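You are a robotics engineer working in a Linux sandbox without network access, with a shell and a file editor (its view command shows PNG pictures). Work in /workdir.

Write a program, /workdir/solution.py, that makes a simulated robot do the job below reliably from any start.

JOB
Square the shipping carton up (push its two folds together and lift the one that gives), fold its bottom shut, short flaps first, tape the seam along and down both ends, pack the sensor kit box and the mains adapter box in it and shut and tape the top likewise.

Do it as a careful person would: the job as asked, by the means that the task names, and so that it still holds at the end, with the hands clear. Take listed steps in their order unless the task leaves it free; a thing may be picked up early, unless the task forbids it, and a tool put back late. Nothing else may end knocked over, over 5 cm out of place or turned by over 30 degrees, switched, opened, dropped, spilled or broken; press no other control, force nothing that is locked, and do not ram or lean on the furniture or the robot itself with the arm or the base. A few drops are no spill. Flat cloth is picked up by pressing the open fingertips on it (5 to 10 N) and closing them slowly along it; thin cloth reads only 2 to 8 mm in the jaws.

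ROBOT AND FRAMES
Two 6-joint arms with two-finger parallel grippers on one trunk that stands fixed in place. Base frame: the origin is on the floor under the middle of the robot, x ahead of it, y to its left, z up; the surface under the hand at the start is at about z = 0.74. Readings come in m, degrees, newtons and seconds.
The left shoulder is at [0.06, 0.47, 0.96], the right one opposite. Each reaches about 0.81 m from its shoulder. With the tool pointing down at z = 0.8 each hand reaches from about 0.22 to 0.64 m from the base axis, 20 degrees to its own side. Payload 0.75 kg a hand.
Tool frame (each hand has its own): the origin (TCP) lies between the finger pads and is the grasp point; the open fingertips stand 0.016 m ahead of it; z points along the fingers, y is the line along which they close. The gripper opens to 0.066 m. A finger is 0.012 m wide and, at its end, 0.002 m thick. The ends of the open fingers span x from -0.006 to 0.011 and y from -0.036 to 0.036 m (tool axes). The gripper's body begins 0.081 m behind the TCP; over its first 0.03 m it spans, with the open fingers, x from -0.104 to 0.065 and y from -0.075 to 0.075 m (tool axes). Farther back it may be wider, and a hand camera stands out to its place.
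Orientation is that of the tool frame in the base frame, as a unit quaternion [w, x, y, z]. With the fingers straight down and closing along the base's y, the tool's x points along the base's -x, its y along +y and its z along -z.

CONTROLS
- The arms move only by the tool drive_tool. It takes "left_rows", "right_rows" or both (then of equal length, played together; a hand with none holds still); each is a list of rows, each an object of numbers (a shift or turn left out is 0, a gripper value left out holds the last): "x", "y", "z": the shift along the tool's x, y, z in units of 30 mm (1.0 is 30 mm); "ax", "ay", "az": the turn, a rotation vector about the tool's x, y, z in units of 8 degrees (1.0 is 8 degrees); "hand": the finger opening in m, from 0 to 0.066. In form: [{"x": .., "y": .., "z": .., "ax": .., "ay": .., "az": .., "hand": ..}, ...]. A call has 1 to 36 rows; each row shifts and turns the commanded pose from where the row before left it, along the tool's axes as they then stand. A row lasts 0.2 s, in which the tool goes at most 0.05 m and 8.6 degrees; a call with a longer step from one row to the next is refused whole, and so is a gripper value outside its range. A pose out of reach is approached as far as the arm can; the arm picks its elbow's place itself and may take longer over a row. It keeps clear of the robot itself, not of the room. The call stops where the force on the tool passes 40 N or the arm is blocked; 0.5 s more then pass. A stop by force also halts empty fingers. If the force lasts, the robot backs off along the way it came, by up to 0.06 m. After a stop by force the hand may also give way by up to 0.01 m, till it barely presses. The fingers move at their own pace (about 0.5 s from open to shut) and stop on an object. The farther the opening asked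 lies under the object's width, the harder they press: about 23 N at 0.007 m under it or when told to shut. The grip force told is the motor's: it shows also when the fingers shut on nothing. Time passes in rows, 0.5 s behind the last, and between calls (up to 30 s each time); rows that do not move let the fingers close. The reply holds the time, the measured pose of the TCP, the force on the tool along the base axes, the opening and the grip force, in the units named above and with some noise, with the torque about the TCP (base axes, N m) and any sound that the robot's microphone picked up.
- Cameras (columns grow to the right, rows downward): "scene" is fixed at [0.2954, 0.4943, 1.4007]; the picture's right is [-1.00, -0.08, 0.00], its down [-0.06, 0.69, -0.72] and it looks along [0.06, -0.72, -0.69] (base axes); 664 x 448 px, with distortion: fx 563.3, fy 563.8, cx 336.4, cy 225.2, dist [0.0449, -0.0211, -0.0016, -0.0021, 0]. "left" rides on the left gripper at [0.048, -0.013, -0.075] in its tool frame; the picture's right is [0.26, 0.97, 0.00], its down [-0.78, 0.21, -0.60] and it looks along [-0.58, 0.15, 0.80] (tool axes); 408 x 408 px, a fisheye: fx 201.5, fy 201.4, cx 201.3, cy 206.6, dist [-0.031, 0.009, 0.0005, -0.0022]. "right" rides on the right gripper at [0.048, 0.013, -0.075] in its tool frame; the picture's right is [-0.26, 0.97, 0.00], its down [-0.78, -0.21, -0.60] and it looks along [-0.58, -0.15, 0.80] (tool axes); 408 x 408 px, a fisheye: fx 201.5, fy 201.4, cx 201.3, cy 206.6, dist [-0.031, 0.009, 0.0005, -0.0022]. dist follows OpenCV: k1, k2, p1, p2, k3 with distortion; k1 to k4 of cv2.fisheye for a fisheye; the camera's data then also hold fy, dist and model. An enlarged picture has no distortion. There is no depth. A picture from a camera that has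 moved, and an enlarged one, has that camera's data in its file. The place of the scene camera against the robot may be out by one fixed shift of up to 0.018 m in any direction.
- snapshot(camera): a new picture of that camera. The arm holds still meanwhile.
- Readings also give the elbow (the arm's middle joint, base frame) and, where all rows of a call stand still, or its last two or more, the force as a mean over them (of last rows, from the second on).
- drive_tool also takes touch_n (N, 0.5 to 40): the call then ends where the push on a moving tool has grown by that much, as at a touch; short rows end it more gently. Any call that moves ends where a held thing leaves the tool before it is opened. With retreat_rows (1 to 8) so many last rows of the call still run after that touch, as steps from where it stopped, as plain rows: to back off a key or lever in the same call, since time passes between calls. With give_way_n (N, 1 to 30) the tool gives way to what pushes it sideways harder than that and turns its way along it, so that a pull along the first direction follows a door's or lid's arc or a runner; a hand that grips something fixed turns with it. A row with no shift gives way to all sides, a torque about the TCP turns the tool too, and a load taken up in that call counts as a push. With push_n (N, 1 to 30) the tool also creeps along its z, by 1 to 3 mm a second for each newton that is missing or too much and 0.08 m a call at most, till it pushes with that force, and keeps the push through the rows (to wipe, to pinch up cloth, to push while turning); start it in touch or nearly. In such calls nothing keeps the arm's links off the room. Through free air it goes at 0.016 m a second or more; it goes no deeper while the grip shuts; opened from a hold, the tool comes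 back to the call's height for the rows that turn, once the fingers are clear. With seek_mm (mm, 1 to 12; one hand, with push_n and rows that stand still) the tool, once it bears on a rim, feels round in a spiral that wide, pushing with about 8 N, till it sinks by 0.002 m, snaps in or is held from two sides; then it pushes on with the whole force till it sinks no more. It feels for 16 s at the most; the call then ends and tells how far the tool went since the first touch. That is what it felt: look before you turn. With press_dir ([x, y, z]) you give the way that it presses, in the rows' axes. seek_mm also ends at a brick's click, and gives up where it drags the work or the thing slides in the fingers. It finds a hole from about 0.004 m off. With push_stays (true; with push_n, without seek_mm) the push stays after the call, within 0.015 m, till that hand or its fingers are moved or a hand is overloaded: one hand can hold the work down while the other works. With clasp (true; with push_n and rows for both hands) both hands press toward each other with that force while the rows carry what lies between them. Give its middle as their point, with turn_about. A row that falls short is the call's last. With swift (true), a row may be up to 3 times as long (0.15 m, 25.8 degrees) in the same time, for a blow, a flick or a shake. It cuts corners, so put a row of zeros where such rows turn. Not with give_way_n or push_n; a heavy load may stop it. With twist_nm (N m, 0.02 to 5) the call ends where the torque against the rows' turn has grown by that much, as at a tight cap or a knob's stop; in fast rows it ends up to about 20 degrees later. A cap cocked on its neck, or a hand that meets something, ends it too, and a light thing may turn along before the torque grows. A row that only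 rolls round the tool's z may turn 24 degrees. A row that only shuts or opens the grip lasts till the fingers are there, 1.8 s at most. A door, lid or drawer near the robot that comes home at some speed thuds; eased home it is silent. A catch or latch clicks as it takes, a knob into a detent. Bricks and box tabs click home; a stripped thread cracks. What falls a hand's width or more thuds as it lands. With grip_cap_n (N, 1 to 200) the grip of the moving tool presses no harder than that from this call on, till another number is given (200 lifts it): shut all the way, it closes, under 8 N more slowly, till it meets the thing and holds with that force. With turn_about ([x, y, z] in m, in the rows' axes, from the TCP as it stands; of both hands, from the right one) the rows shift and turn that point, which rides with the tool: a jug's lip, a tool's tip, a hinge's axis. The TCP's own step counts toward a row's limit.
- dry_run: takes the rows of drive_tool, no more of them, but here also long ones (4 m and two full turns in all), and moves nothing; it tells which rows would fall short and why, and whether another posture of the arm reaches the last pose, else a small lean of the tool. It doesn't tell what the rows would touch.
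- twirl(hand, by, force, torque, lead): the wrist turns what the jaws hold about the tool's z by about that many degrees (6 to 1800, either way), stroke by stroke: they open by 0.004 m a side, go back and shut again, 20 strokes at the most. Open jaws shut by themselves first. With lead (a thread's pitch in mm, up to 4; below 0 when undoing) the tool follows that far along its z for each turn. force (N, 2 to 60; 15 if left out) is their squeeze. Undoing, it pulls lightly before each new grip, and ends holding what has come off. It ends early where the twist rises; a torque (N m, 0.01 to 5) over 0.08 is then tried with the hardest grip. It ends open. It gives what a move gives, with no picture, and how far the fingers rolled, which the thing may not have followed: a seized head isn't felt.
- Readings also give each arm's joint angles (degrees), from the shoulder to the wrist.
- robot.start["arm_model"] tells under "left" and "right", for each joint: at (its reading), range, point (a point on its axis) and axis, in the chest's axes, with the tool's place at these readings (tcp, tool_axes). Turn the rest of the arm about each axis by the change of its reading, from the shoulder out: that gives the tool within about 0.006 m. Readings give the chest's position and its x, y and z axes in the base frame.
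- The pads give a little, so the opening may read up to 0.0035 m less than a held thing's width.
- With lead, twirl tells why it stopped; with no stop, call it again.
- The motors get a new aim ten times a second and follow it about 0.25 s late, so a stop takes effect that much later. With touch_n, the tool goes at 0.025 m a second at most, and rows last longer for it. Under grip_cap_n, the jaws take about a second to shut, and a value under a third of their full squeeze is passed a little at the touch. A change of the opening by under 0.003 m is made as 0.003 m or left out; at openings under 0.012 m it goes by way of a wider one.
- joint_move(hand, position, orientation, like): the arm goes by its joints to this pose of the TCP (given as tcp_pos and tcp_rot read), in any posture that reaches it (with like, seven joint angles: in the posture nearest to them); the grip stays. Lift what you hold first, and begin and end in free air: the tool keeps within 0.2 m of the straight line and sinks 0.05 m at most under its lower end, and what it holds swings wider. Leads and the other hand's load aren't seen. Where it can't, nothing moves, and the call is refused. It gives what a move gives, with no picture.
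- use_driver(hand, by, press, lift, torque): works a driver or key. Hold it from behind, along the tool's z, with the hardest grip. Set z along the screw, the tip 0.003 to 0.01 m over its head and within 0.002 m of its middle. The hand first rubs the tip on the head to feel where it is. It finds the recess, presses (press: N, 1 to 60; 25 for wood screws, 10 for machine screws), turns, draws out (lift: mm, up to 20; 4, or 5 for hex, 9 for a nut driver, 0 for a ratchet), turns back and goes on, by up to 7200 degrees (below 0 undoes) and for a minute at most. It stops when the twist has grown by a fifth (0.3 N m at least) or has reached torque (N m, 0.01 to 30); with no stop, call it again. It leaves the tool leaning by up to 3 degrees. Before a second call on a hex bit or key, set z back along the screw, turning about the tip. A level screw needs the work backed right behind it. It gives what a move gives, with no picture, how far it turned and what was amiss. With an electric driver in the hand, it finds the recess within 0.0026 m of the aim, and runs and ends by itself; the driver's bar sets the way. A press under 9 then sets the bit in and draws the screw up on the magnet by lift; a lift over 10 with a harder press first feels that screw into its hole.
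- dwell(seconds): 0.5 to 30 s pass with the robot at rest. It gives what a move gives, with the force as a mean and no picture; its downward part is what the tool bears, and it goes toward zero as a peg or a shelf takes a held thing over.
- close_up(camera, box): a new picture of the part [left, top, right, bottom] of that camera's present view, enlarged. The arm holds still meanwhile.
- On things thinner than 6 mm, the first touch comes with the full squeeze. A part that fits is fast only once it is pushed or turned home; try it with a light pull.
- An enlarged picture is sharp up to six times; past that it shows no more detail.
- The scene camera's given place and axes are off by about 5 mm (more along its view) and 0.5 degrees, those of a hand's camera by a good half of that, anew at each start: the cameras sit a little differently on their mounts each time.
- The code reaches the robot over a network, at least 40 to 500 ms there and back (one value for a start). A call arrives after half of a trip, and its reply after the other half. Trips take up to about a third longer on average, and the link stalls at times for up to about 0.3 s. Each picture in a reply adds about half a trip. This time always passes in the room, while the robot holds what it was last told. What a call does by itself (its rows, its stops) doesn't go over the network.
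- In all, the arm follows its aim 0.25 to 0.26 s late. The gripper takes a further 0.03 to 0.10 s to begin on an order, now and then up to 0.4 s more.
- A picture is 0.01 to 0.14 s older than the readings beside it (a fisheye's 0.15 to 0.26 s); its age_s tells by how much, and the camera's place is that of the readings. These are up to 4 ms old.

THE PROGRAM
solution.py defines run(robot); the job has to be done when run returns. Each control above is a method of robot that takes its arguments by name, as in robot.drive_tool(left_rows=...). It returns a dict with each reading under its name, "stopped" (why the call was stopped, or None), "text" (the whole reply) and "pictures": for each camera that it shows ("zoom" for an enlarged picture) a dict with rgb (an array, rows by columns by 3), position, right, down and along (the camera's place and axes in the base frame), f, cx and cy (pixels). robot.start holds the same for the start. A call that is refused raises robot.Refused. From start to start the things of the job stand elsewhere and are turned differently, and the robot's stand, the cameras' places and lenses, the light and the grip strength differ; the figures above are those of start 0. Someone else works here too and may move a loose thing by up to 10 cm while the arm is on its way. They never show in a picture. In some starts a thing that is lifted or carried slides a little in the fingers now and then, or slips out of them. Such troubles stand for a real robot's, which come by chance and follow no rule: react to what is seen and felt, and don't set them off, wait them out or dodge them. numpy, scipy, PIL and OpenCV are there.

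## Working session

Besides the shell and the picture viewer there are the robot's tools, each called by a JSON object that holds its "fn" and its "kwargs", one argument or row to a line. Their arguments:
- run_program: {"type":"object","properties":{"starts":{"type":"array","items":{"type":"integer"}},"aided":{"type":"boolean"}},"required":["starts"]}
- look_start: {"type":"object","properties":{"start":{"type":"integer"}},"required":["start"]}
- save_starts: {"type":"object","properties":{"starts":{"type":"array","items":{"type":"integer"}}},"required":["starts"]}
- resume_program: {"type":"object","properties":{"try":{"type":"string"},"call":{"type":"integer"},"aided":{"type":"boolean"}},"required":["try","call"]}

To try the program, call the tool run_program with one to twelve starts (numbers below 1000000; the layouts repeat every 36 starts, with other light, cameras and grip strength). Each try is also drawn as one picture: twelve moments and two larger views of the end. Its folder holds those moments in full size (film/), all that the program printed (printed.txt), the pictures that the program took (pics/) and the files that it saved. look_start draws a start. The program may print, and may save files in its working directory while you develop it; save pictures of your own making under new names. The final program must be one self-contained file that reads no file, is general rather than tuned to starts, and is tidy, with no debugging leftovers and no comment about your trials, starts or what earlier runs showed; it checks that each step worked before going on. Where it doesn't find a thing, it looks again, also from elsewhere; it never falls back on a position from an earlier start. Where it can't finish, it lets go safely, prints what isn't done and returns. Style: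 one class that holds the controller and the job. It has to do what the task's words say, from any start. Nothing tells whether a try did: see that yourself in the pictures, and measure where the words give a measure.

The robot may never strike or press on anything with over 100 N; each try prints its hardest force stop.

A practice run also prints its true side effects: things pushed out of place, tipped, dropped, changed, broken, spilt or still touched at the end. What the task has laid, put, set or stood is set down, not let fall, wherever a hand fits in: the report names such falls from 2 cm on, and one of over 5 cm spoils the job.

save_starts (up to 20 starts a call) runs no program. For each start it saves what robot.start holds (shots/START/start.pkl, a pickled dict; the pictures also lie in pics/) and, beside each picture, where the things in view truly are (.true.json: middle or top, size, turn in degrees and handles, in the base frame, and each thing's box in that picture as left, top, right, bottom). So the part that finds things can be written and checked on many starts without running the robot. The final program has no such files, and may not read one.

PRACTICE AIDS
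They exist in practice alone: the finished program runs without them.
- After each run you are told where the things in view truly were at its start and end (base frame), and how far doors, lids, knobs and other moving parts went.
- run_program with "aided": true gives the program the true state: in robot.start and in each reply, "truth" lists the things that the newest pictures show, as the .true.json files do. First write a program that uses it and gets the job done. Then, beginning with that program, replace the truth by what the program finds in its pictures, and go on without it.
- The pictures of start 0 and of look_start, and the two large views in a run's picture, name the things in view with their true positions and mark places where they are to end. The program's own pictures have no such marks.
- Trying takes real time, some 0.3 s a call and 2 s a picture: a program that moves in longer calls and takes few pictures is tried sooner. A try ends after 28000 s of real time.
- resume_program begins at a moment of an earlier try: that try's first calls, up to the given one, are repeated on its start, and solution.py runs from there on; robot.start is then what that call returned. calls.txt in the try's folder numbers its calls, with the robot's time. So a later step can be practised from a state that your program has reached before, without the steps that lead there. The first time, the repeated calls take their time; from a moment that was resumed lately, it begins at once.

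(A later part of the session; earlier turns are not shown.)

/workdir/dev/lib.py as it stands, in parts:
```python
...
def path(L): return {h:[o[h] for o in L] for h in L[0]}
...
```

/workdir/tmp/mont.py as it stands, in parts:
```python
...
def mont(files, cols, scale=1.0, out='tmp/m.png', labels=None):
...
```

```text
truly, parts that move: shipping carton back wall turns from 90 (shut) to 0 (open) degrees: 178 at the start, 53.4 to 178 on the way, 92.6 at the end; shipping carton back bottom flap turns from 90 (shut) to 0 (open) degrees: 0 at the start, -1.5 to 46.9 on the way, 21.4 at the end; shipping carton front bottom flap turns from 90 (shut) to 0 (open) degrees: 0 at the start, -1.5 to 90.4 on the way, 34.3 at the end; shipping carton left wall turns from 90 (shut) to 0 (open) degrees: 2 at the start, 2 to 126.6 on the way, 87.4 at the end; shipping carton left bottom flap turns from 90 (shut) to 0 (open) degrees: 0 at the start, 0 to 172 on the way, 90.9 at the end; shipping carton back top flap turns from 90 (shut) to 0 (open) degrees: 0 at the start, -7.3 to 3 on the way, -1.1 at the end; shipping carton front top flap turns from 90 (shut) to 0 (open) degrees: 0 at the start, -2.6 to 12.7 on the way, 1.1 at the end; shipping carton left top flap turns from 90 (shut) to 0 (open) degrees: 0 at the start, 0 to 0 on the way, 0 at the end

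start 5: the program ran to its end; ended at 1556 s after 929 calls; force stops 6, the hardest at 57 N; side effects: none; picture: runs/103_start5/film.png
truly, at the start (base frame, m): shipping carton middle [0.488, -0.084, 0.742], turned -76.0 degrees; sensor kit box middle [0.598, 0.155, 0.76], turned 5.0 degrees; shipping carton inside top [0.445, -0.095, 0.818], turned -76.0 degrees; mains adapter box middle [0.33, 0.155, 0.76], turned 144.0 degrees; shipping carton left bottom flap middle [0.399, -0.075, 0.748], turned to 0.0 degrees (shut 90.0, open 0.0); shipping carton front bottom flap middle [0.402, -0.106, 0.742], turned to 0.0 degrees (shut 90.0, open 0.0); shipping carton left wall middle [0.481, -0.055, 0.748], turned to 2.0 degrees (shut 90.0, open 0.0); shipping carton back bottom flap middle [0.439, -0.251, 0.751], turned to 0.0 degrees (shut 90.0, open 0.0); blue patch lead middle [0.363, 0.272, 0.743]; blue patch plug middle [0.472, 0.248, 0.746], turned -90.0 degrees; blue patch plug middle [0.472, 0.296, 0.746], turned -90.0 degrees; shipping carton right bottom flap middle [0.45, -0.279, 0.744], turned to -0.0 degrees (shut 90.0, open 0.0); shipping carton back wall middle [0.525, -0.229, 0.751], turned to 178.0 degrees (shut 90.0, open 0.0); shipping carton left top flap middle [0.563, -0.034, 0.748], turned to 0.0 degrees (shut 90.0, open 0.0); black patch plug middle [0.472, 0.352, 0.746], turned -90.0 degrees; black patch lead middle [0.363, 0.376, 0.743]
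truly, at the end (base frame, m): shipping carton middle [0.475, 0.029, 0.792], turned -90.0 degrees; sensor kit box middle [0.4, 0.026, 0.763], turned 0.0 degrees; shipping carton inside top [0.398, 0.029, 0.748], turned -90.0 degrees; mains adapter box middle [0.4, -0.033, 0.767], turned 180.0 degrees; shipping carton back top flap middle [0.303, 0.023, 0.877], turned to -28.6 degrees (shut 90.0, open 0.0); shipping carton right top flap middle [0.397, -0.077, 0.877], turned to 5.4 degrees (shut 90.0, open 0.0); shipping carton left top flap middle [0.399, 0.105, 0.865], turned to 46.4 degrees (shut 90.0, open 0.0); shipping carton left wall middle [0.398, 0.133, 0.792], turned to 87.4 degrees (shut 90.0, open 0.0); shipping carton right wall middle [0.397, -0.081, 0.792], turned to 87.4 degrees (shut 90.0, open 0.0); shipping carton back wall middle [0.321, 0.023, 0.792], turned to 92.6 degrees (shut 90.0, open 0.0); shipping carton front top flap middle [0.491, 0.029, 0.878], turned to -24.4 degrees (shut 90.0, open 0.0); shipping carton left bottom flap middle [0.4, 0.095, 0.746], turned to 90.2 degrees (shut 90.0, open 0.0); blue patch lead middle [0.363, 0.272, 0.743]; shipping carton front bottom flap middle [0.437, 0.029, 0.742], turned to 90.0 degrees (shut 90.0, open 0.0); blue patch plug middle [0.472, 0.248, 0.746], turned -90.0 degrees; blue patch plug middle [0.472, 0.296, 0.746], turned -90.0 degrees
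truly, parts that move: shipping carton left bottom flap turns from 90 (shut) to 0 (open) degrees: 0 at the start, 0 to 172 on the way, 90.2 at the end; shipping carton front bottom flap turns from 90 (shut) to 0 (open) degrees: 0 at the start, -1.5 to 90.5 on the way, 90 at the end; shipping carton left wall turns from 90 (shut) to 0 (open) degrees: 2 at the start, 2 to 133.7 on the way, 87.4 at the end; shipping carton back bottom flap turns from 90 (shut) to 0 (open) degrees: 0 at the start, -1.5 to 90.5 on the way, 90 at the end; shipping carton right bottom flap turns from 90 (shut) to 0 (open) degrees: -0 at the start, -0 to 172 on the way, 89.7 at the end; shipping carton back wall turns from 90 (shut) to 0 (open) degrees: 178 at the start, 46.3 to 178 on the way, 92.6 at the end; shipping carton left top flap turns from 90 (shut) to 0 (open) degrees: 0 at the start, 0 to 83.6 on the way, 46.4 at the end; shipping carton back top flap turns from 90 (shut) to 0 (open) degrees: 0 at the start, -61.7 to 7.5 on the way, -28.6 at the end

start 7: the program ran to its end; ended at 540 s after 310 calls; force stops 0; side effects: pk node is still touched; pk adapter is still touched; picture: runs/103_start7/film.png
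truly, at the start (base frame, m): sensor kit box middle [0.593, 0.103, 0.76], turned -71.0 degrees; shipping carton inside top [0.399, -0.103, 0.818], turned -101.0 degrees; mains adapter box middle [0.626, -0.127, 0.76], turned -15.0 degrees; shipping carton back wall middle [0.414, -0.259, 0.751], turned to 178.0 degrees (shut 90.0, open 0.0); shipping carton right wall middle [0.408, -0.288, 0.744], turned to 2.0 degrees (shut 90.0, open 0.0); shipping carton back bottom flap middle [0.327, -0.241, 0.751], turned to 0.0 degrees (shut 90.0, open 0.0); shipping carton right bottom flap middle [0.325, -0.272, 0.744], turned to -0.0 degrees (shut 90.0, open 0.0); shipping carton back top flap middle [0.501, -0.276, 0.751], turned to 0.0 degrees (shut 90.0, open 0.0); shipping carton right top flap middle [0.491, -0.305, 0.744], turned to -0.0 degrees (shut 90.0, open 0.0); shipping carton front bottom flap middle [0.356, -0.094, 0.742], turned to 0.0 degrees (shut 90.0, open 0.0); shipping carton left wall middle [0.449, -0.082, 0.748], turned to 2.0 degrees (shut 90.0, open 0.0); blue patch lead middle [0.363, 0.222, 0.743]; shipping carton left bottom flap middle [0.366, -0.065, 0.748], turned to 0.0 degrees (shut 90.0, open 0.0); shipping carton front top flap middle [0.53, -0.129, 0.742], turned to 0.0 degrees (shut 90.0, open 0.0); blue patch plug middle [0.472, 0.198, 0.746], turned -90.0 degrees; shipping carton left top flap middle [0.532, -0.099, 0.748], turned to 0.0 degrees (shut 90.0, open 0.0)
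truly, at the end (base frame, m): shipping carton middle [0.427, -0.268, 0.866], turned -16.0 degrees; sensor kit box middle [0.083, -0.027, 0.874], turned -93.0 degrees; mains adapter box middle [0.1, 0.065, 0.853], turned 61.0 degrees; shipping carton front bottom flap middle [0.434, -0.245, 0.946], turned to 40.4 degrees (shut 90.0, open 0.0); shipping carton left bottom flap middle [0.384, -0.178, 0.912], turned to 92.2 degrees (shut 90.0, open 0.0); shipping carton back bottom flap middle [0.467, -0.152, 0.94], turned to 53.4 degrees (shut 90.0, open 0.0); shipping carton left wall middle [0.348, -0.166, 0.866], turned to 87.4 degrees (shut 90.0, open 0.0); shipping carton right bottom flap middle [0.518, -0.213, 0.91], turned to 94.8 degrees (shut 90.0, open 0.0); shipping carton back wall middle [0.475, -0.122, 0.866], turned to 92.6 degrees (shut 90.0, open 0.0); shipping carton right wall middle [0.554, -0.224, 0.866], turned to 87.4 degrees (shut 90.0, open 0.0); shipping carton left top flap middle [0.348, -0.166, 0.782], turned to 0.0 degrees (shut 90.0, open 0.0); shipping carton front top flap middle [0.427, -0.267, 0.778], turned to 1.7 degrees (shut 90.0, open 0.0); shipping carton back top flap middle [0.475, -0.122, 0.778], turned to -1.2 degrees (shut 90.0, open 0.0); shipping carton right top flap middle [0.554, -0.224, 0.782], turned to 0.1 degrees (shut 90.0, open 0.0); red tape gun middle [0.549, -0.48, 0.769], turned 11.0 degrees
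truly, parts that move: shipping carton back wall turns from 90 (shut) to 0 (open) degrees: 178 at the start, 50.4 to 178 on the way, 92.6 at the end; shipping carton right wall turns from 90 (shut) to 0 (open) degrees: 2 at the start, 2 to 129.6 on the way, 87.4 at the end; shipping carton back bottom flap turns from 90 (shut) to 0 (open) degrees: 0 at the start, -1.5 to 90.5 on the way, 53.4 at the end; shipping carton right bottom flap turns from 90 (shut) to 0 (open) degrees: -0 at the start, -0 to 172 on the way, 94.8 at the end; shipping carton back top flap turns from 90 (shut) to 0 (open) degrees: 0 at the start, -4.7 to 9 on the way, -1.2 at the end; shipping carton right top flap turns from 90 (shut) to 0 (open) degrees: -0 at the start, -0 to 0.1 on the way, 0.1 at the end; shipping carton front bottom flap turns from 90 (shut) to 0 (open) degrees: 0 at the start, -1.5 to 90.5 on the way, 40.4 at the end; shipping carton left wall turns from 90 (shut) to 0 (open) degrees: 2 at the start, 2 to 129.6 on the way, 87.4 at the end

start 12: the program ran to its end; ended at 99 s after 54 calls; force stops 0; side effects: pk adapter is still touched; picture: runs/103_start12/film.png
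truly, at the start (base frame, m): shipping carton middle [0.373, -0.101, 0.742], turned -76.0 degrees; sensor kit box middle [0.672, 0.113, 0.76], turned 12.0 degrees; shipping carton inside top [0.33, -0.111, 0.818], turned -76.0 degrees; mains adapter box middle [0.447, 0.099, 0.76], turned 166.0 degrees; shipping carton back wall middle [0.409, -0.246, 0.751], turned to 178.0 degrees (shut 90.0, open 0.0); shipping carton back bottom flap middle [0.323, -0.268, 0.751], turned to 0.0 degrees (shut 90.0, open 0.0); shipping carton right wall middle [0.416, -0.276, 0.744], turned to 2.0 degrees (shut 90.0, open 0.0); shipping carton right bottom flap middle [0.334, -0.296, 0.744], turned to -0.0 degrees (shut 90.0, open 0.0); shipping carton front bottom flap middle [0.287, -0.122, 0.742], turned to 0.0 degrees (shut 90.0, open 0.0); shipping carton back top flap middle [0.495, -0.225, 0.751], turned to 0.0 degrees (shut 90.0, open 0.0); shipping carton left wall middle [0.366, -0.072, 0.748], turned to 2.0 degrees (shut 90.0, open 0.0); shipping carton left bottom flap middle [0.283, -0.092, 0.748], turned to 0.0 degrees (shut 90.0, open 0.0); shipping carton right top flap middle [0.499, -0.255, 0.744], turned to -0.0 degrees (shut 90.0, open 0.0); shipping carton front top flap middle [0.459, -0.08, 0.742], turned to 0.0 degrees (shut 90.0, open 0.0); shipping carton left top flap middle [0.448, -0.051, 0.748], turned to 0.0 degrees (shut 90.0, open 0.0); blue patch lead middle [0.313, 0.272, 0.743]
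truly, at the end (base frame, m): sensor kit box middle [0.709, 0.065, 0.76], turned 21.0 degrees; shipping carton inside top [0.33, -0.111, 0.818], turned -76.0 degrees; mains adapter box middle [0.102, 0.079, 0.853], turned 149.0 degrees; shipping carton left top flap middle [0.448, -0.051, 0.748], turned to 0.0 degrees (shut 90.0, open 0.0); blue patch plug middle [0.422, 0.248, 0.746], turned -90.0 degrees; shipping carton back bottom flap middle [0.323, -0.268, 0.751], turned to 0.0 degrees (shut 90.0, open 0.0); shipping carton right bottom flap middle [0.334, -0.296, 0.744], turned to -0.0 degrees (shut 90.0, open 0.0); shipping carton front top flap middle [0.459, -0.08, 0.742], turned to 0.0 degrees (shut 90.0, open 0.0); shipping carton back wall middle [0.409, -0.246, 0.751], turned to 178.0 degrees (shut 90.0, open 0.0); shipping carton right wall middle [0.416, -0.276, 0.744], turned to 2.0 degrees (shut 90.0, open 0.0); blue patch plug middle [0.422, 0.296, 0.746], turned -90.0 degrees; shipping carton left wall middle [0.366, -0.072, 0.748], turned to 2.0 degrees (shut 90.0, open 0.0); red tape gun middle [0.433, -0.479, 0.769], turned 2.0 degrees; blue patch lead middle [0.313, 0.272, 0.743]; shipping carton right top flap middle [0.499, -0.255, 0.744], turned to -0.0 degrees (shut 90.0, open 0.0); shipping carton back top flap middle [0.495, -0.225, 0.751], turned to 0.0 degrees (shut 90.0, open 0.0)
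truly, parts that move: shipping carton back wall turns from 90 (shut) to 0 (open) degrees: 178 at the start, 178 to 178 on the way, 178 at the end; shipping carton back bottom flap turns from 90 (shut) to 0 (open) degrees: 0 at the start, 0 to 0 on the way, 0 at the end; shipping carton right wall turns from 90 (shut) to 0 (open) degrees: 2 at the start, 2 to 2 on the way, 2 at the end; shipping carton right bottom flap turns from 90 (shut) to 0 (open) degrees: -0 at the start, -0 to -0 on the way, -0 at the end; shipping carton front bottom flap turns from 90 (shut) to 0 (open) degrees: 0 at the start, 0 to 0 on the way, 0 at the end; shipping carton back top flap turns from 90 (shut) to 0 (open) degrees: 0 at the start, 0 to 0 on the way, 0 at the end; shipping carton left wall turns from 90 (shut) to 0 (open) degrees: 2 at the start, 2 to 2 on the way, 2 at the end; shipping carton left bottom flap turns from 90 (shut) to 0 (open) degrees: 0 at the start, 0 to 0 on the way, 0 at the end

start 14: the program ran to its end; ended at 1318 s after 836 calls; force stops 1, the hardest at 40 N; side effects: pk node is still touched; pk adapter is still touched; picture: runs/103_start14/film.png
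truly, at the start (base frame, m): sensor kit box middle [0.562, 0.087, 0.76], turned -118.0 degrees; shipping carton inside top [0.368, -0.139, 0.818], turned -82.0 degrees; mains adapter box middle [0.357, 0.054, 0.76], turned -177.0 degrees; shipping carton left bottom flap middle [0.323, -0.115, 0.748], turned to 0.0 degrees (shut 90.0, open 0.0); shipping carton front bottom flap middle [0.324, -0.145, 0.742], turned to 0.0 degrees (shut 90.0, open 0.0); shipping carton left wall middle [0.407, -0.103, 0.748], turned to 2.0 degrees (shut 90.0, open 0.0); shipping carton back bottom flap middle [0.345, -0.293, 0.751], turned to 0.0 degrees (shut 90.0, open 0.0); shipping carton back wall middle [0.433, -0.281, 0.751], turned to 178.0 degrees (shut 90.0, open 0.0); shipping carton right bottom flap middle [0.353, -0.323, 0.744], turned to -0.0 degrees (shut 90.0, open 0.0); shipping carton right wall middle [0.437, -0.311, 0.744], turned to 2.0 degrees (shut 90.0, open 0.0); shipping carton left top flap middle [0.492, -0.091, 0.748], turned to 0.0 degrees (shut 90.0, open 0.0); shipping carton front top flap middle [0.5, -0.12, 0.742], turned to 0.0 degrees (shut 90.0, open 0.0); shipping carton back top flap middle [0.521, -0.269, 0.751], turned to 0.0 degrees (shut 90.0, open 0.0); shipping carton right top flap middle [0.521, -0.299, 0.744], turned to -0.0 degrees (shut 90.0, open 0.0); blue patch lead middle [0.363, 0.222, 0.743]; blue patch plug middle [0.472, 0.198, 0.746], turned -90.0 degrees
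truly, at the end (base frame, m): shipping carton middle [0.302, -0.215, 0.866], turned -37.0 degrees; sensor kit box middle [0.084, -0.021, 0.853], turned 180.0 degrees; shipping carton inside top [0.348, -0.154, 0.911], turned -37.0 degrees; mains adapter box middle [0.094, 0.078, 0.853], turned 180.0 degrees; shipping carton left bottom flap middle [0.295, -0.115, 0.911], turned to 93.8 degrees (shut 90.0, open 0.0); shipping carton left wall middle [0.266, -0.091, 0.866], turned to 87.4 degrees (shut 90.0, open 0.0); shipping carton front bottom flap middle [0.32, -0.19, 0.94], turned to 53.1 degrees (shut 90.0, open 0.0); shipping carton back bottom flap middle [0.382, -0.121, 0.94], turned to 53.5 degrees (shut 90.0, open 0.0); shipping carton right bottom flap middle [0.407, -0.196, 0.91], turned to 94.7 degrees (shut 90.0, open 0.0); shipping carton right wall middle [0.436, -0.22, 0.866], turned to 87.4 degrees (shut 90.0, open 0.0); shipping carton back wall middle [0.4, -0.096, 0.866], turned to 92.6 degrees (shut 90.0, open 0.0); shipping carton left top flap middle [0.266, -0.091, 0.782], turned to 0.0 degrees (shut 90.0, open 0.0); shipping carton right top flap middle [0.436, -0.22, 0.782], turned to -0.0 degrees (shut 90.0, open 0.0); shipping carton front top flap middle [0.302, -0.214, 0.778], turned to 0.5 degrees (shut 90.0, open 0.0); red tape gun middle [0.497, -0.491, 0.769], turned -4.0 degrees
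truly, parts that move: shipping carton left bottom flap turns from 90 (shut) to 0 (open) degrees: 0 at the start, 0 to 172 on the way, 93.8 at the end; shipping carton front bottom flap turns from 90 (shut) to 0 (open) degrees: 0 at the start, -1.5 to 90.5 on the way, 53.1 at the end; shipping carton left wall turns from 90 (shut) to 0 (open) degrees: 2 at the start, 2 to 124.9 on the way, 87.4 at the end; shipping carton back bottom flap turns from 90 (shut) to 0 (open) degrees: 0 at the start, -1.5 to 90.6 on the way, 53.5 at the end; shipping carton back wall turns from 90 (shut) to 0 (open) degrees: 178 at the start, 55.1 to 178 on the way, 92.6 at the end; shipping carton right bottom flap turns from 90 (shut) to 0 (open) degrees: -0 at the start, -0 to 172 on the way, 94.7 at the end; shipping carton right wall turns from 90 (shut) to 0 (open) degrees: 2 at the start, 2 to 124.9 on the way, 87.4 at the end; shipping carton left top flap turns from 90 (shut) to 0 (open) degrees: 0 at the start, 0 to 0 on the way, 0 at the end

start 17: the program ran to its end; ended at 125 s after 70 calls; force stops 0; side effects: pk node is still touched; pk adapter is still touched; picture: runs/103_start17/film.png
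truly, at the start (base frame, m): shipping carton middle [0.428, -0.208, 0.742], turned -80.0 degrees; sensor kit box middle [0.572, 0.004, 0.76], turned -118.0 degrees; shipping carton inside top [0.384, -0.216, 0.818], turned -80.0 degrees; mains adapter box middle [0.315, 0.05, 0.76], turned 147.0 degrees; shipping carton back wall middle [0.455, -0.356, 0.751], turned to 178.0 degrees (shut 90.0, open 0.0); shipping carton back bottom flap middle [0.368, -0.372, 0.751], turned to 0.0 degrees (shut 90.0, open 0.0); shipping carton right wall middle [0.46, -0.385, 0.744], turned to 2.0 degrees (shut 90.0, open 0.0); shipping carton back top flap middle [0.542, -0.34, 0.751], turned to 0.0 degrees (shut 90.0, open 0.0); shipping carton right bottom flap middle [0.377, -0.4, 0.744], turned to -0.0 degrees (shut 90.0, open 0.0); shipping carton left wall middle [0.423, -0.178, 0.748], turned to 2.0 degrees (shut 90.0, open 0.0); shipping carton front bottom flap middle [0.341, -0.224, 0.742], turned to 0.0 degrees (shut 90.0, open 0.0); shipping carton right top flap middle [0.544, -0.37, 0.744], turned to -0.0 degrees (shut 90.0, open 0.0); shipping carton left bottom flap middle [0.339, -0.194, 0.748], turned to 0.0 degrees (shut 90.0, open 0.0); blue patch plug middle [0.422, 0.148, 0.746], turned -90.0 degrees; shipping carton front top flap middle [0.515, -0.192, 0.742], turned to 0.0 degrees (shut 90.0, open 0.0); shipping carton left top flap middle [0.506, -0.163, 0.748], turned to 0.0 degrees (shut 90.0, open 0.0)
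truly, at the end (base frame, m): shipping carton middle [0.428, -0.208, 0.742], turned -80.0 degrees; sensor kit box middle [0.088, -0.019, 0.853], turned -29.0 degrees; shipping carton inside top [0.384, -0.216, 0.818], turned -80.0 degrees; mains adapter box middle [0.1, 0.077, 0.853], turned 120.0 degrees; shipping carton back bottom flap middle [0.368, -0.372, 0.751], turned to 0.0 degrees (shut 90.0, open 0.0); shipping carton back wall middle [0.455, -0.356, 0.751], turned to 178.0 degrees (shut 90.0, open 0.0); shipping carton right bottom flap middle [0.377, -0.4, 0.744], turned to -0.0 degrees (shut 90.0, open 0.0); shipping carton right wall middle [0.46, -0.385, 0.744], turned to 2.0 degrees (shut 90.0, open 0.0); shipping carton back top flap middle [0.542, -0.34, 0.751], turned to 0.0 degrees (shut 90.0, open 0.0); shipping carton front bottom flap middle [0.341, -0.224, 0.742], turned to 0.0 degrees (shut 90.0, open 0.0); shipping carton right top flap middle [0.544, -0.37, 0.744], turned to -0.0 degrees (shut 90.0, open 0.0); shipping carton left bottom flap middle [0.339, -0.194, 0.748], turned to 0.0 degrees (shut 90.0, open 0.0); shipping carton left wall middle [0.423, -0.178, 0.748], turned to 2.0 degrees (shut 90.0, open 0.0); shipping carton front top flap middle [0.515, -0.192, 0.742], turned to 0.0 degrees (shut 90.0, open 0.0); shipping carton left top flap middle [0.506, -0.163, 0.748], turned to 0.0 degrees (shut 90.0, open 0.0); red tape gun middle [0.45, -0.595, 0.769], turned -15.0 degrees
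truly, parts that move: shipping carton back wall turns from 90 (shut) to 0 (open) degrees: 178 at the start, 178 to 178 on the way, 178 at the end; shipping carton back bottom flap turns from 90 (shut) to 0 (open) degrees: 0 at the start, 0 to 0 on the way, 0 at the end; shipping carton right wall turns from 90 (shut) to 0 (open) degrees: 2 at the start, 2 to 2 on the way, 2 at the end; shipping carton back top flap turns from 90 (shut) to 0 (open) degrees: 0 at the start, 0 to 0 on the way, 0 at the end; shipping carton right bottom flap turns from 90 (shut) to 0 (open) degrees: -0 at the start, -0 to -0 on the way, -0 at the end; shipping carton left wall turns from 90 (shut) to 0 (open) degrees: 2 at the start, 2 to 2 on the way, 2 at the end; shipping carton front bottom flap turns from 90 (shut) to 0 (open) degrees: 0 at the start, 0 to 0 on the way, 0 at the end; shipping carton right top flap turns from 90 (shut) to 0 (open) degrees: -0 at the start, -0 to -0 on the way, -0 at the end

start 24: the program ran to its end; ended at 195 s after 109 calls; force stops 0; side effects: pk node is still touched; pk adapter is still touched; picture: runs/103_start24/film.png
truly, at the start (base frame, m): shipping carton middle [0.386, -0.093, 0.742], turned 10.0 degrees; sensor kit box middle [0.558, 0.184, 0.76], turned -6.0 degrees; shipping carton inside top [0.393, -0.137, 0.818], turned 10.0 degrees; mains adapter box middle [0.344, 0.107, 0.76], turned -163.0 degrees; shipping carton left wall middle [0.356, -0.098, 0.748], turned to 2.0 degrees (shut 90.0, open 0.0); shipping carton left bottom flap middle [0.37, -0.181, 0.748], turned to 0.0 degrees (shut 90.0, open 0.0); shipping carton front bottom flap middle [0.401, -0.18, 0.742], turned to 0.0 degrees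 (shut 90.0, open 0.0); shipping carton left top flap middle [0.342, -0.014, 0.748], turned to 0.0 degrees (shut 90.0, open 0.0); blue patch plug middle [0.422, 0.248, 0.746], turned -90.0 degrees; blue patch lead middle [0.313, 0.272, 0.743]; shipping carton front top flap middle [0.371, -0.005, 0.742], turned to 0.0 degrees (shut 90.0, open 0.0); blue patch plug middle [0.422, 0.296, 0.746], turned -90.0 degrees; red tape gun middle [0.438, -0.33, 0.769], turned 15.0 degrees; shipping carton back top flap middle [0.519, 0.02, 0.751], turned to 0.0 degrees (shut 90.0, open 0.0); shipping carton back wall middle [0.534, -0.068, 0.751], turned to 178.0 degrees (shut 90.0, open 0.0); shipping carton back bottom flap middle [0.548, -0.155, 0.751], turned to 0.0 degrees (shut 90.0, open 0.0)
truly, at the end (base frame, m): shipping carton middle [0.399, 0.011, 0.742], turned -86.0 degrees; sensor kit box middle [0.097, -0.02, 0.853], turned -60.0 degrees; shipping carton inside top [0.354, 0.008, 0.818], turned -86.0 degrees; mains adapter box middle [0.108, 0.081, 0.853], turned 150.0 degrees; shipping carton back bottom flap middle [0.32, -0.144, 0.751], turned to 0.5 degrees (shut 90.0, open 0.0); shipping carton back wall middle [0.409, -0.138, 0.751], turned to 178.0 degrees (shut 90.0, open 0.0); shipping carton right bottom flap middle [0.326, -0.174, 0.744], turned to -0.1 degrees (shut 90.0, open 0.0); shipping carton right wall middle [0.411, -0.168, 0.744], turned to 2.0 degrees (shut 90.0, open 0.0); shipping carton back top flap middle [0.498, -0.132, 0.751], turned to 0.4 degrees (shut 90.0, open 0.0); shipping carton right top flap middle [0.496, -0.162, 0.744], turned to 0.0 degrees (shut 90.0, open 0.0); shipping carton front bottom flap middle [0.31, 0.005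, 0.742], turned to 0.1 degrees (shut 90.0, open 0.0); shipping carton left bottom flap middle [0.312, 0.036, 0.748], turned to 0.0 degrees (shut 90.0, open 0.0); shipping carton left wall middle [0.397, 0.041, 0.748], turned to 2.0 degrees (shut 90.0, open 0.0); red tape gun middle [0.428, -0.353, 0.769], turned 20.0 degrees; shipping carton front top flap middle [0.487, 0.017, 0.742], turned to 0.1 degrees (shut 90.0, open 0.0); shipping carton left top flap middle [0.481, 0.047, 0.748], turned to 0.2 degrees (shut 90.0, open 0.0)
truly, parts that move: shipping carton left wall turns from 90 (shut) to 0 (open) degrees: 2 at the start, 2 to 2 on the way, 2 at the end; shipping carton left bottom flap turns from 90 (shut) to 0 (open) degrees: 0 at the start, 0 to 0 on the way, 0 at the end; shipping carton front bottom flap turns from 90 (shut) to 0 (open) degrees: 0 at the start, 0 to 0.1 on the way, 0.1 at the end; shipping carton left top flap turns from 90 (shut) to 0 (open) degrees: 0 at the start, 0 to 0.4 on the way, 0.2 at the end; shipping carton front top flap turns from 90 (shut) to 0 (open) degrees: 0 at the start, -0.1 to 0.1 on the way, 0.1 at the end; shipping carton back top flap turns from 90 (shut) to 0 (open) degrees: 0 at the start, 0 to 0.5 on the way, 0.4 at the end; shipping carton back wall turns from 90 (shut) to 0 (open) degrees: 178 at the start, 178 to 178 on the way, 178 at the end; shipping carton back bottom flap turns from 90 (shut) to 0 (open) degrees: 0 at the start, 0 to 0.6 on the way, 0.5 at the end

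start 30: the program ran to its end; ended at 652 s after 372 calls; force stops 1, the hardest at 41 N; side effects: pk node is still touched; pk adapter is still touched; picture: runs/103_start30/film.png
truly, at the start (base frame, m): sensor kit box middle [0.49, 0.166, 0.76], turned -52.0 degrees; shipping carton inside top [0.447, -0.065, 0.818], turned -114.0 degrees; mains adapter box middle [0.309, 0.117, 0.76], turned 68.0 degrees; shipping carton back bottom flap middle [0.346, -0.184, 0.751], turned to 0.0 degrees (shut 90.0, open 0.0); blue patch lead middle [0.313, 0.272, 0.743]; blue patch plug middle [0.422, 0.248, 0.746], turned -90.0 degrees; shipping carton right bottom flap middle [0.337, -0.213, 0.744], turned to -0.0 degrees (shut 90.0, open 0.0); shipping carton back wall middle [0.427, -0.22, 0.751], turned to 178.0 degrees (shut 90.0, open 0.0); shipping carton front bottom flap middle [0.407, -0.047, 0.742], turned to 0.0 degrees (shut 90.0, open 0.0); blue patch plug middle [0.422, 0.296, 0.746], turned -90.0 degrees; shipping carton left bottom flap middle [0.423, -0.021, 0.748], turned to 0.0 degrees (shut 90.0, open 0.0); shipping carton right wall middle [0.415, -0.248, 0.744], turned to 2.0 degrees (shut 90.0, open 0.0); shipping carton left wall middle [0.5, -0.056, 0.748], turned to 2.0 degrees (shut 90.0, open 0.0); black patch plug middle [0.422, 0.352, 0.746], turned -90.0 degrees; black patch lead middle [0.313, 0.376, 0.743]; shipping carton back top flap middle [0.508, -0.256, 0.751], turned to 0.0 degrees (shut 90.0, open 0.0)
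truly, at the end (base frame, m): shipping carton middle [0.36, 0.01, 0.866], turned -100.0 degrees; sensor kit box middle [0.095, -0.018, 0.853], turned -59.0 degrees; shipping carton inside top [0.435, -0.003, 0.911], turned -100.0 degrees; shipping carton front bottom flap middle [0.368, 0.009, 0.955], turned to 11.9 degrees (shut 90.0, open 0.0); shipping carton left bottom flap middle [0.445, 0.062, 0.912], turned to 91.6 degrees (shut 90.0, open 0.0); shipping carton right bottom flap middle [0.425, -0.074, 0.912], turned to 91.6 degrees (shut 90.0, open 0.0); shipping carton left wall middle [0.454, 0.099, 0.866], turned to 87.4 degrees (shut 90.0, open 0.0); shipping carton back bottom flap middle [0.48, -0.017, 0.94], turned to 53.1 degrees (shut 90.0, open 0.0); shipping carton right wall middle [0.417, -0.111, 0.866], turned to 87.4 degrees (shut 90.0, open 0.0); shipping carton left top flap middle [0.454, 0.099, 0.782], turned to 0.0 degrees (shut 90.0, open 0.0); shipping carton back wall middle [0.51, -0.023, 0.866], turned to 92.6 degrees (shut 90.0, open 0.0); shipping carton front top flap middle [0.359, 0.011, 0.778], turned to -1.0 degrees (shut 90.0, open 0.0); shipping carton right top flap middle [0.416, -0.111, 0.782], turned to 0.1 degrees (shut 90.0, open 0.0); blue patch plug middle [0.423, 0.222, 0.746], turned -97.0 degrees; blue patch lead middle [0.314, 0.266, 0.743]; blue patch plug middle [0.422, 0.296, 0.746], turned -90.0 degrees
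truly, parts that move: shipping carton back bottom flap turns from 90 (shut) to 0 (open) degrees: 0 at the start, -1.5 to 90.4 on the way, 53.1 at the end; shipping carton right bottom flap turns from 90 (shut) to 0 (open) degrees: -0 at the start, -0 to 172 on the way, 91.6 at the end; shipping carton back wall turns from 90 (shut) to 0 (open) degrees: 178 at the start, 55.1 to 178 on the way, 92.6 at the end; shipping carton front bottom flap turns from 90 (shut) to 0 (open) degrees: 0 at the start, -1.5 to 33.4 on the way, 11.9 at the end; shipping carton left bottom flap turns from 90 (shut) to 0 (open) degrees: 0 at the start, 0 to 172 on the way, 91.6 at the end; shipping carton right wall turns from 90 (shut) to 0 (open) degrees: 2 at the start, 2 to 124.9 on the way, 87.4 at the end; shipping carton left wall turns from 90 (shut) to 0 (open) degrees: 2 at the start, 2 to 124.9 on the way, 87.4 at the end; shipping carton back top flap turns from 90 (shut) to 0 (open) degrees: 0 at the start, -0.3 to 9.7 on the way, 1 at the end
```

```bash
cd /workdir; L(){ echo "#### $1"; cat runs/103_start$1/log.txt 2>/dev/null || cat runs/103_start$1/printed.txt; }; for s in 2 12 17 24; do L $s | cut -c1-170 | tail -n 22 | awk '!s[$0]++'; done
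```

```text
#### 2
== MARK survey call 22 t=34.4 real=61
   recheck mains adapter box [ 0.4075  0.1208 15.5133] 0.84
   mains  err [-2.  3.] 0.5
== MARK parkA call 39 t=69.1 real=109
Could not set the sensor kit box aside: no hand can reach.
   at call 39 69.1 ['park', 'draw_nearer', 'approach']
GAVE UP parkK
#### 12
== MARK survey call 22 t=36.2 real=59
   recheck mains adapter box [  0.4441   0.0976 165.4795] 0.92
   mains  err [-3. -1.] -0.5
== MARK parkA call 40 t=75.7 real=101
   recheck sensor kit box [ 0.6005  0.0884 10.6205] 0.06
Could not set the sensor kit box aside: no hand can reach.
   at call 48 89.7 ['park', 'draw_nearer', 'approach']
   at call 51 94.9 ['park', 'draw_nearer', 'approach']
   at call 54 99.0 ['park', 'draw_nearer', 'approach']
GAVE UP parkK
== MARK parkK call 60 t=115.6 real=165
   recheck flat carton [  0.4421  -0.285  -79.9003] 0.66
   flat c err [ 0. -3.] -0.1 [ 0.4421 -0.285 ] -80
Could not square the carton up: no hand can reach.
   at call 62 118.4 ['square_up', 'line_up_pack', 'approach']
   recheck flat carton [  0.4422  -0.2848 -79.7044] 0.63
   flat c err [ 0. -3.] 0.1 [ 0.4422 -0.2848] -80
   at call 64 119.9 ['square_up', 'line_up_pack', 'approach']
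   recheck flat carton [  0.4422  -0.2847 -79.7054] 0.64
   flat c err [ 0. -3.] 0.1 [ 0.4422 -0.2847] -80
   at call 66 121.4 ['square_up', 'line_up_pack', 'approach']
   recheck flat carton [  0.4423  -0.2848 -79.6998] 0.64
   flat c err [ 1. -3.] 0.1 [ 0.4423 -0.2848] -80
   at call 68 123.0 ['square_up', 'line_up_pack', 'approach']
   recheck flat carton [  0.4422  -0.2848 -79.6945] 0.65
   at call 70 124.4 ['square_up', 'line_up_pack', 'approach']
GAVE UP popped
   at call 101 189.5 ['square_up', 'lift_fold', 'approach']
   recheck flat carton [  0.3997  -0.0671 -86.1115] 0.61
   flat c err [-4. -4.] 0.1 [ 0.3997 -0.0671] -86
== MARK lined call 103 t=190.7 real=250
Could not square the carton up: no hand can reach.
   at call 103 190.7 ['square_up', 'lift_fold', 'approach']
   recheck flat carton [  0.3997  -0.0674 -86.1583] 0.61
   flat c err [-4. -4.] 0.0 [ 0.3997 -0.0674] -86
== MARK lined call 105 t=192.0 real=252
   at call 105 192.0 ['square_up', 'lift_fold', 'approach']
   recheck flat carton [  0.3996  -0.0677 -86.0915] 0.61
   flat c err [-4. -5.] 0.1 [ 0.3996 -0.0677] -86
== MARK lined call 107 t=193.3 real=254
   at call 107 193.3 ['square_up', 'lift_fold', 'approach']
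   recheck flat carton [  0.3994  -0.0675 -86.1542] 0.6
   flat c err [-5. -4.] 0.0 [ 0.3994 -0.0675] -86
== MARK lined call 109 t=194.6 real=256
   at call 109 194.6 ['square_up', 'lift_fold', 'approach']
GAVE UP popped
```

```bash
cd /workdir && L(){ echo "#### $1"; cat runs/103_start$1/log.txt 2>/dev/null || cat runs/103_start$1/printed.txt; }; for s in 0 30; do L $s | cut -c1-190 | sed -n '/MARK stood/,$p' | head -40; done
```

```text
== MARK stood call 122 t=230.0 real=323
[142] inv true 380 2 95 2 106 107 -1 -1 | guess -9 -1 0 | fit -3 3 -1 0 -1 -2 4 -4 [0.67 0.63]
== MARK short call 142 t=259.9 real=361
[157] long down wall 87 l91 r92 f-1 b90 c=[ 0.368 -0.001  0.866] yaw=85 tilt=90       l dp=[-10.  -4.  -1.] F=[-3. -2. -0.] w=0.0655 r dp=[ 8. -3.  3.] F=[ 6.  0. 18.] w=0.0
[167] long down wall 88 l91 r92 f33 b90 c=[ 0.382 -0.01   0.866] yaw=82 tilt=90       l dp=[-20. -16.  40.] F=[-17.  13.  33.] w=0.0632 r dp=[ 23. -13.   2.] F=[14. -1. 16.] w=0.0
[172] inv true 386 -4 83 2 91 92 18 53 | guess -8 9 11 | fit -4 0 1 -1 11 10 36 1 [0.59 0.35]
== MARK shut1 call 172 t=305.6 real=421
   station [  0.39   -0.155 127.   ] 8
  !![173] left hand out of reach, approached as far as the arm can: row 20 (row 20: the arm can't take that pose from this posture; short by 0.007 m and 1.0 degrees)
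[188] inv true 394 -150 128 2 91 92 18 53 | guess -4 -5 -1 | fit 0 3 -2 -1 6 12 38 -1 [0.62 0.31]
== MARK carried call 188 t=338.7 real=467
   recheck tape gun [ 0.4182 -0.5335 17.1557] 0.84
   tape g err [0. 2.] 0.2
   confirm [4. 5. 2.] 0.67
Could not tape its bottom: the roller is stuck.
   at call 226 394.2 ['tape', 'lay_strip', 'follow_seam']
  !![227] stopped in row 3 (left hand): the held thing left the tool; the commanded pose is now the measured one
[242] inv true 342 -160 129 2 93 92 16 49 | guess 51 13 -2 | fit -0 5 -1 -2 4 12 74 41 [14.    0.66]
   station [  0.39   -0.155 127.   ] 2.9
   station [  0.365  -0.155 127.   ] 2.9
   station [  0.39   -0.135 127.   ] 3.5
   station [  0.365  -0.135 127.   ] 4.1
   station [  0.365  -0.135 132.   ] 5.3
[257] inv true 358 -139 133 2 91 92 16 49 | guess 7 4 -1 | fit 1 3 -1 -2 6 12 74 41 [0.62 0.57]
== MARK carried call 257 t=452.8 real=643
   recheck tape gun [ 0.4212 -0.5325 16.968 ] 0.84
   tape g err [0. 2.] -0.0
   confirm [-0.  5.  1.] 0.61
Could not tape its bottom: the roller is stuck.
   at call 299 514.8 ['tape', 'lay_strip', 'follow_seam']
  !![300] stopped in row 3 (left hand): the held thing left the tool; the commanded pose is now the measured one
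[315] inv true 307 -154 135 2 92 92 17 51 | guess 53 18 -2 | fit -1 1 -1 -2 5 13 73 39 [14.   0.6]
   station [  0.39   -0.155 127.   ] 2.9
   station [  0.365  -0.155 127.   ] 2.9
   station [  0.39   -0.135 127.   ] 3.5
   station [  0.365  -0.135 127.   ] 4.1
   station [  0.365  -0.135 132.   ] 5.3
[330] inv true 362 -134 135 3 91 92 17 51 | guess 4 -1 -3 | fit -1 1 -1 -3 6 13 73 39 [0.62 0.44]
== MARK carried call 330 t=579.6 real=888
   recheck tape gun [ 0.4256 -0.533  17.0001] 0.86
== MARK stood call 123 t=243.3 real=346
[140] inv true 392 4 89 2 108 109 -1 -1 | guess -5 -3 1 | fit -2 -2 0 0 -1 -2 3 -4 [0.65 0.59]
== MARK short call 140 t=270.4 real=382
[155] long down wall 88 l92 r92 f-1 b90 c=[ 0.382 -0.006  0.866] yaw=86 tilt=90       l dp=[-13.  -7.   2.] F=[-6.  2.  2.] w=0.0661 r dp=[ 17. -10.   3.] F=[ 8. -1. 25.] w=0.0
  !![163] stopped in row 2 (left hand): the force on the tool passed its limit at 41 N (the readings are from after the stop); the commanded pose is now the measured one
Could not fold its bottom shut: stopped in row 2 (left hand): the force on the tool passed its limit at 41 N.
   at call 163 307.2 ['shut_bottom', 'fold_long_flap', 'go', 'play']
[171] inv true 412 -24 85 2 92 92 12 53 | guess -22 26 4 | fit 2 -4 -0 0 18 8 0 33 [12.    0.61]
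[187] inv true 390 -2 92 3 92 92 12 53 | guess 0 2 -2 | fit 3 -3 -0 -0 17 12 1 32 [0.61 0.61]
[203] long down wall 87 l92 r92 f12 b89 c=[ 0.396 -0.001  0.866] yaw=91 tilt=90       l dp=[-1. -3.  2.] F=[-2.  3.  2.] w=0.0658 r dp=[ 24. -14.   4.] F=[2. 0. 8.] w=0.0
[212] long down wall 92 l92 r92 f33 b90 c=[ 0.42  -0.009  0.866] yaw=84 tilt=90       l dp=[-7. -9. 33.] F=[-11.   9.  30.] w=0.0644 r dp=[ 38. -26.   3.] F=[ 8. -1.  7.] w=0.0
[217] inv true 429 -9 89 2 92 92 15 53 | guess -36 5 2 | fit 1 -0 0 1 16 11 2 32 [12.    0.64]
Could not fold its bottom shut: the carton slid away under a flap.
   at call 217 395.9 ['shut_bottom', 'let_up']
[221] inv true 429 -9 89 2 92 92 15 53 | guess 1 -0 0 | fit 0 -2 -0 0 11 -1 1 -43 [0.64 0.62 0.63]
[237] inv true 395 -2 92 3 92 92 15 53 | guess -5 2 -2 | fit 2 -3 -0 0 -1 -2 0 -54 [0.64 0.64]
[252] long down wall 87 l92 r92 f15 b88 c=[ 0.4   -0.001  0.866] yaw=91 tilt=90       l dp=[-1. -1.  1.] F=[-1.  3.  1.] w=0.0658 r dp=[ 23. -15.   5.] F=[3. 1. 7.] w=0.0
[262] long down wall 92 l92 r92 f5 b90 c=[ 0.434 -0.009  0.866] yaw=83 tilt=90       l dp=[-23. -13.  -7.] F=[-8. -1.  8.] w=0.0658 r dp=[ 33. -23.   3.] F=[ 4. -0.  7.] w=0.0
[267] inv true 440 -9 81 2 92 92 12 53 | guess -44 4 11 | fit 3 -2 -0 0 0 -1 2 -45 [12.    0.61]
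Could not fold its bottom shut: the carton slid away under a flap.
   at call 267 481.9 ['shut_bottom', 'let_up']
[271] inv true 440 -9 81 2 92 92 12 53 | guess 3 -2 -0 | fit 1 -3 -0 0 1 -1 1 -28 [0.61 0.59 0.61]
[287] inv true 393 -2 92 2 92 92 12 53 | guess -3 2 -2 | fit 2 -2 0 1 -1 -1 1 -26 [0.6  0.29]
[304] long down wall 87 l92 r92 f12 b90 c=[ 0.397 -0.001  0.866] yaw=91 tilt=90       l dp=[-2. -2.  1.] F=[-2.  3.  2.] w=0.0655 r dp=[ 23. -16.   3.] F=[2. 1. 6.] w=0.0
[313] long down wall 91 l92 r92 f6 b90 c=[ 0.428 -0.006  0.866] yaw=85 tilt=90       l dp=[-26. -15.  -7.] F=[-7. -2.  8.] w=0.0655 r dp=[ 32. -23.   3.] F=[ 4. -0.  8.] w=0.0
[318] inv true 436 -10 78 2 92 92 12 53 | guess -42 7 13 | fit 1 0 -0 1 3 4 38 0 [12.    0.66]
Could not fold its bottom shut: the carton slid away under a flap.
   at call 318 563.2 ['shut_bottom', 'let_up']
[322] inv true 436 -10 78 2 92 92 12 53 | guess 1 0 -0 | fit 1 -3 -0 1 1 -0 1 -41 [0.61 0.59 0.61]
[338] inv true 390 -2 92 3 92 92 12 53 | guess -1 2 -2 | fit 2 -1 -0 -0 -0 -1 1 -40 [0.61 0.31]
[352] long down wall 87 l92 r92 f12 b90 c=[ 0.396 -0.001  0.866] yaw=91 tilt=90       l dp=[-1. -2. -2.] F=[-2.  2.  1.] w=0.0661 r dp=[ 23. -15.   4.] F=[2. 1. 8.] w=0.0
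[363] long down wall 92 l92 r92 f5 b90 c=[ 0.428 -0.008  0.866] yaw=84 tilt=90       l dp=[-24. -12.  -7.] F=[-6. -0.  9.] w=0.0658 r dp=[ 32. -23.   3.] F=[6. 1. 6.] w=0.0
[368] inv true 436 -6 80 3 92 92 12 53 | guess -43 3 12 | fit 1 1 0 0 4 -7 38 0 [12.    0.63]
Could not fold its bottom shut: the carton slid away under a flap.
   at call 368 646.6 ['shut_bottom', 'let_up']
[372] inv true 436 -6 80 3 92 92 12 53 | guess 1 1 0 | fit 1 -1 -0 -0 2 -17 1 -65 [0.59 0.59 0.59]
GAVE UP shut1
```

```bash
cd /workdir && ls runs/103_start0/pics | grep scene | head; cat tmp/mont.py; grep -n "" runs/103_start0/calls.txt | sed -n 143,172p | cut -c1-80 | tr '\n' ';'
```

```text
000_scene.json
000_scene.png
188_scene.json
188_scene.png
198_scene.json
198_scene.png
import cv2, numpy as np, sys
def mont(files, cols, scale=1.0, out='tmp/m.png', labels=None):
    ims=[]
    for i,f in enumerate(files):
        im=cv2.imread(f) if isinstance(f,str) else f.copy()
        im=cv2.resize(im,None,fx=scale,fy=scale,interpolation=cv2.INTER_AREA if scale<1 else cv2.INTER_CUBIC)
        if labels: cv2.putText(im,str(labels[i]),(5,20),0,0.6,(0,255,255),2)
        ims.append(im)
    h=max(i.shape[0] for i in ims); w=max(i.shape[1] for i in ims)
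    rows=(len(ims)+cols-1)//cols
    M=np.zeros((rows*h,cols*w,3),np.uint8)
    for k,im in enumerate(ims):
        M[k//cols*h:k//cols*h+im.shape[0],k%cols*w:k%cols*w+im.shape[1]]=im
    cv2.imwrite(out,M)
143:143 264.5 s drive_tool;144:144 266.0 s drive_tool;145:145 267.0 s drive_tool;146:146 268.0 s drive_tool;147:147 269.8 s drive_tool;148:148 272.2 s drive_tool;149:149 273.7 s drive_tool;150:150 274.7 s drive_tool;151:151 275.7 s drive_tool;152:152 276.7 s drive_tool;153:153 277.7 s drive_tool;154:154 279.3 s drive_tool;155:155 282.9 s drive_tool;156:156 283.9 s drive_tool;157:157 284.0 s snapshot;158:158 285.3 s drive_tool;159:159 286.5 s drive_tool;160:160 287.9 s drive_tool;161:161 288.9 s drive_tool;162:162 290.0 s drive_tool;163:163 291.1 s drive_tool;164:164 292.5 s drive_tool;165:165 296.1 s drive_tool;166:166 297.1 s drive_tool;167:167 297.2 s snapshot;168:168 299.9 s drive_tool;169:169 303.2 s drive_tool;170:170 303.3 s snapshot;171:171 305.6 s drive_tool;172:172 305.7 s snapshot;
```

```bash
cd /workdir && python -c "
import sys; sys.path.insert(0,'tmp')
from mont import *
mont(['runs/103_start0/pics/188_scene.png','runs/103_start0/pics/198_scene.png'],2,1.2)"
```

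```text
(no output)
```

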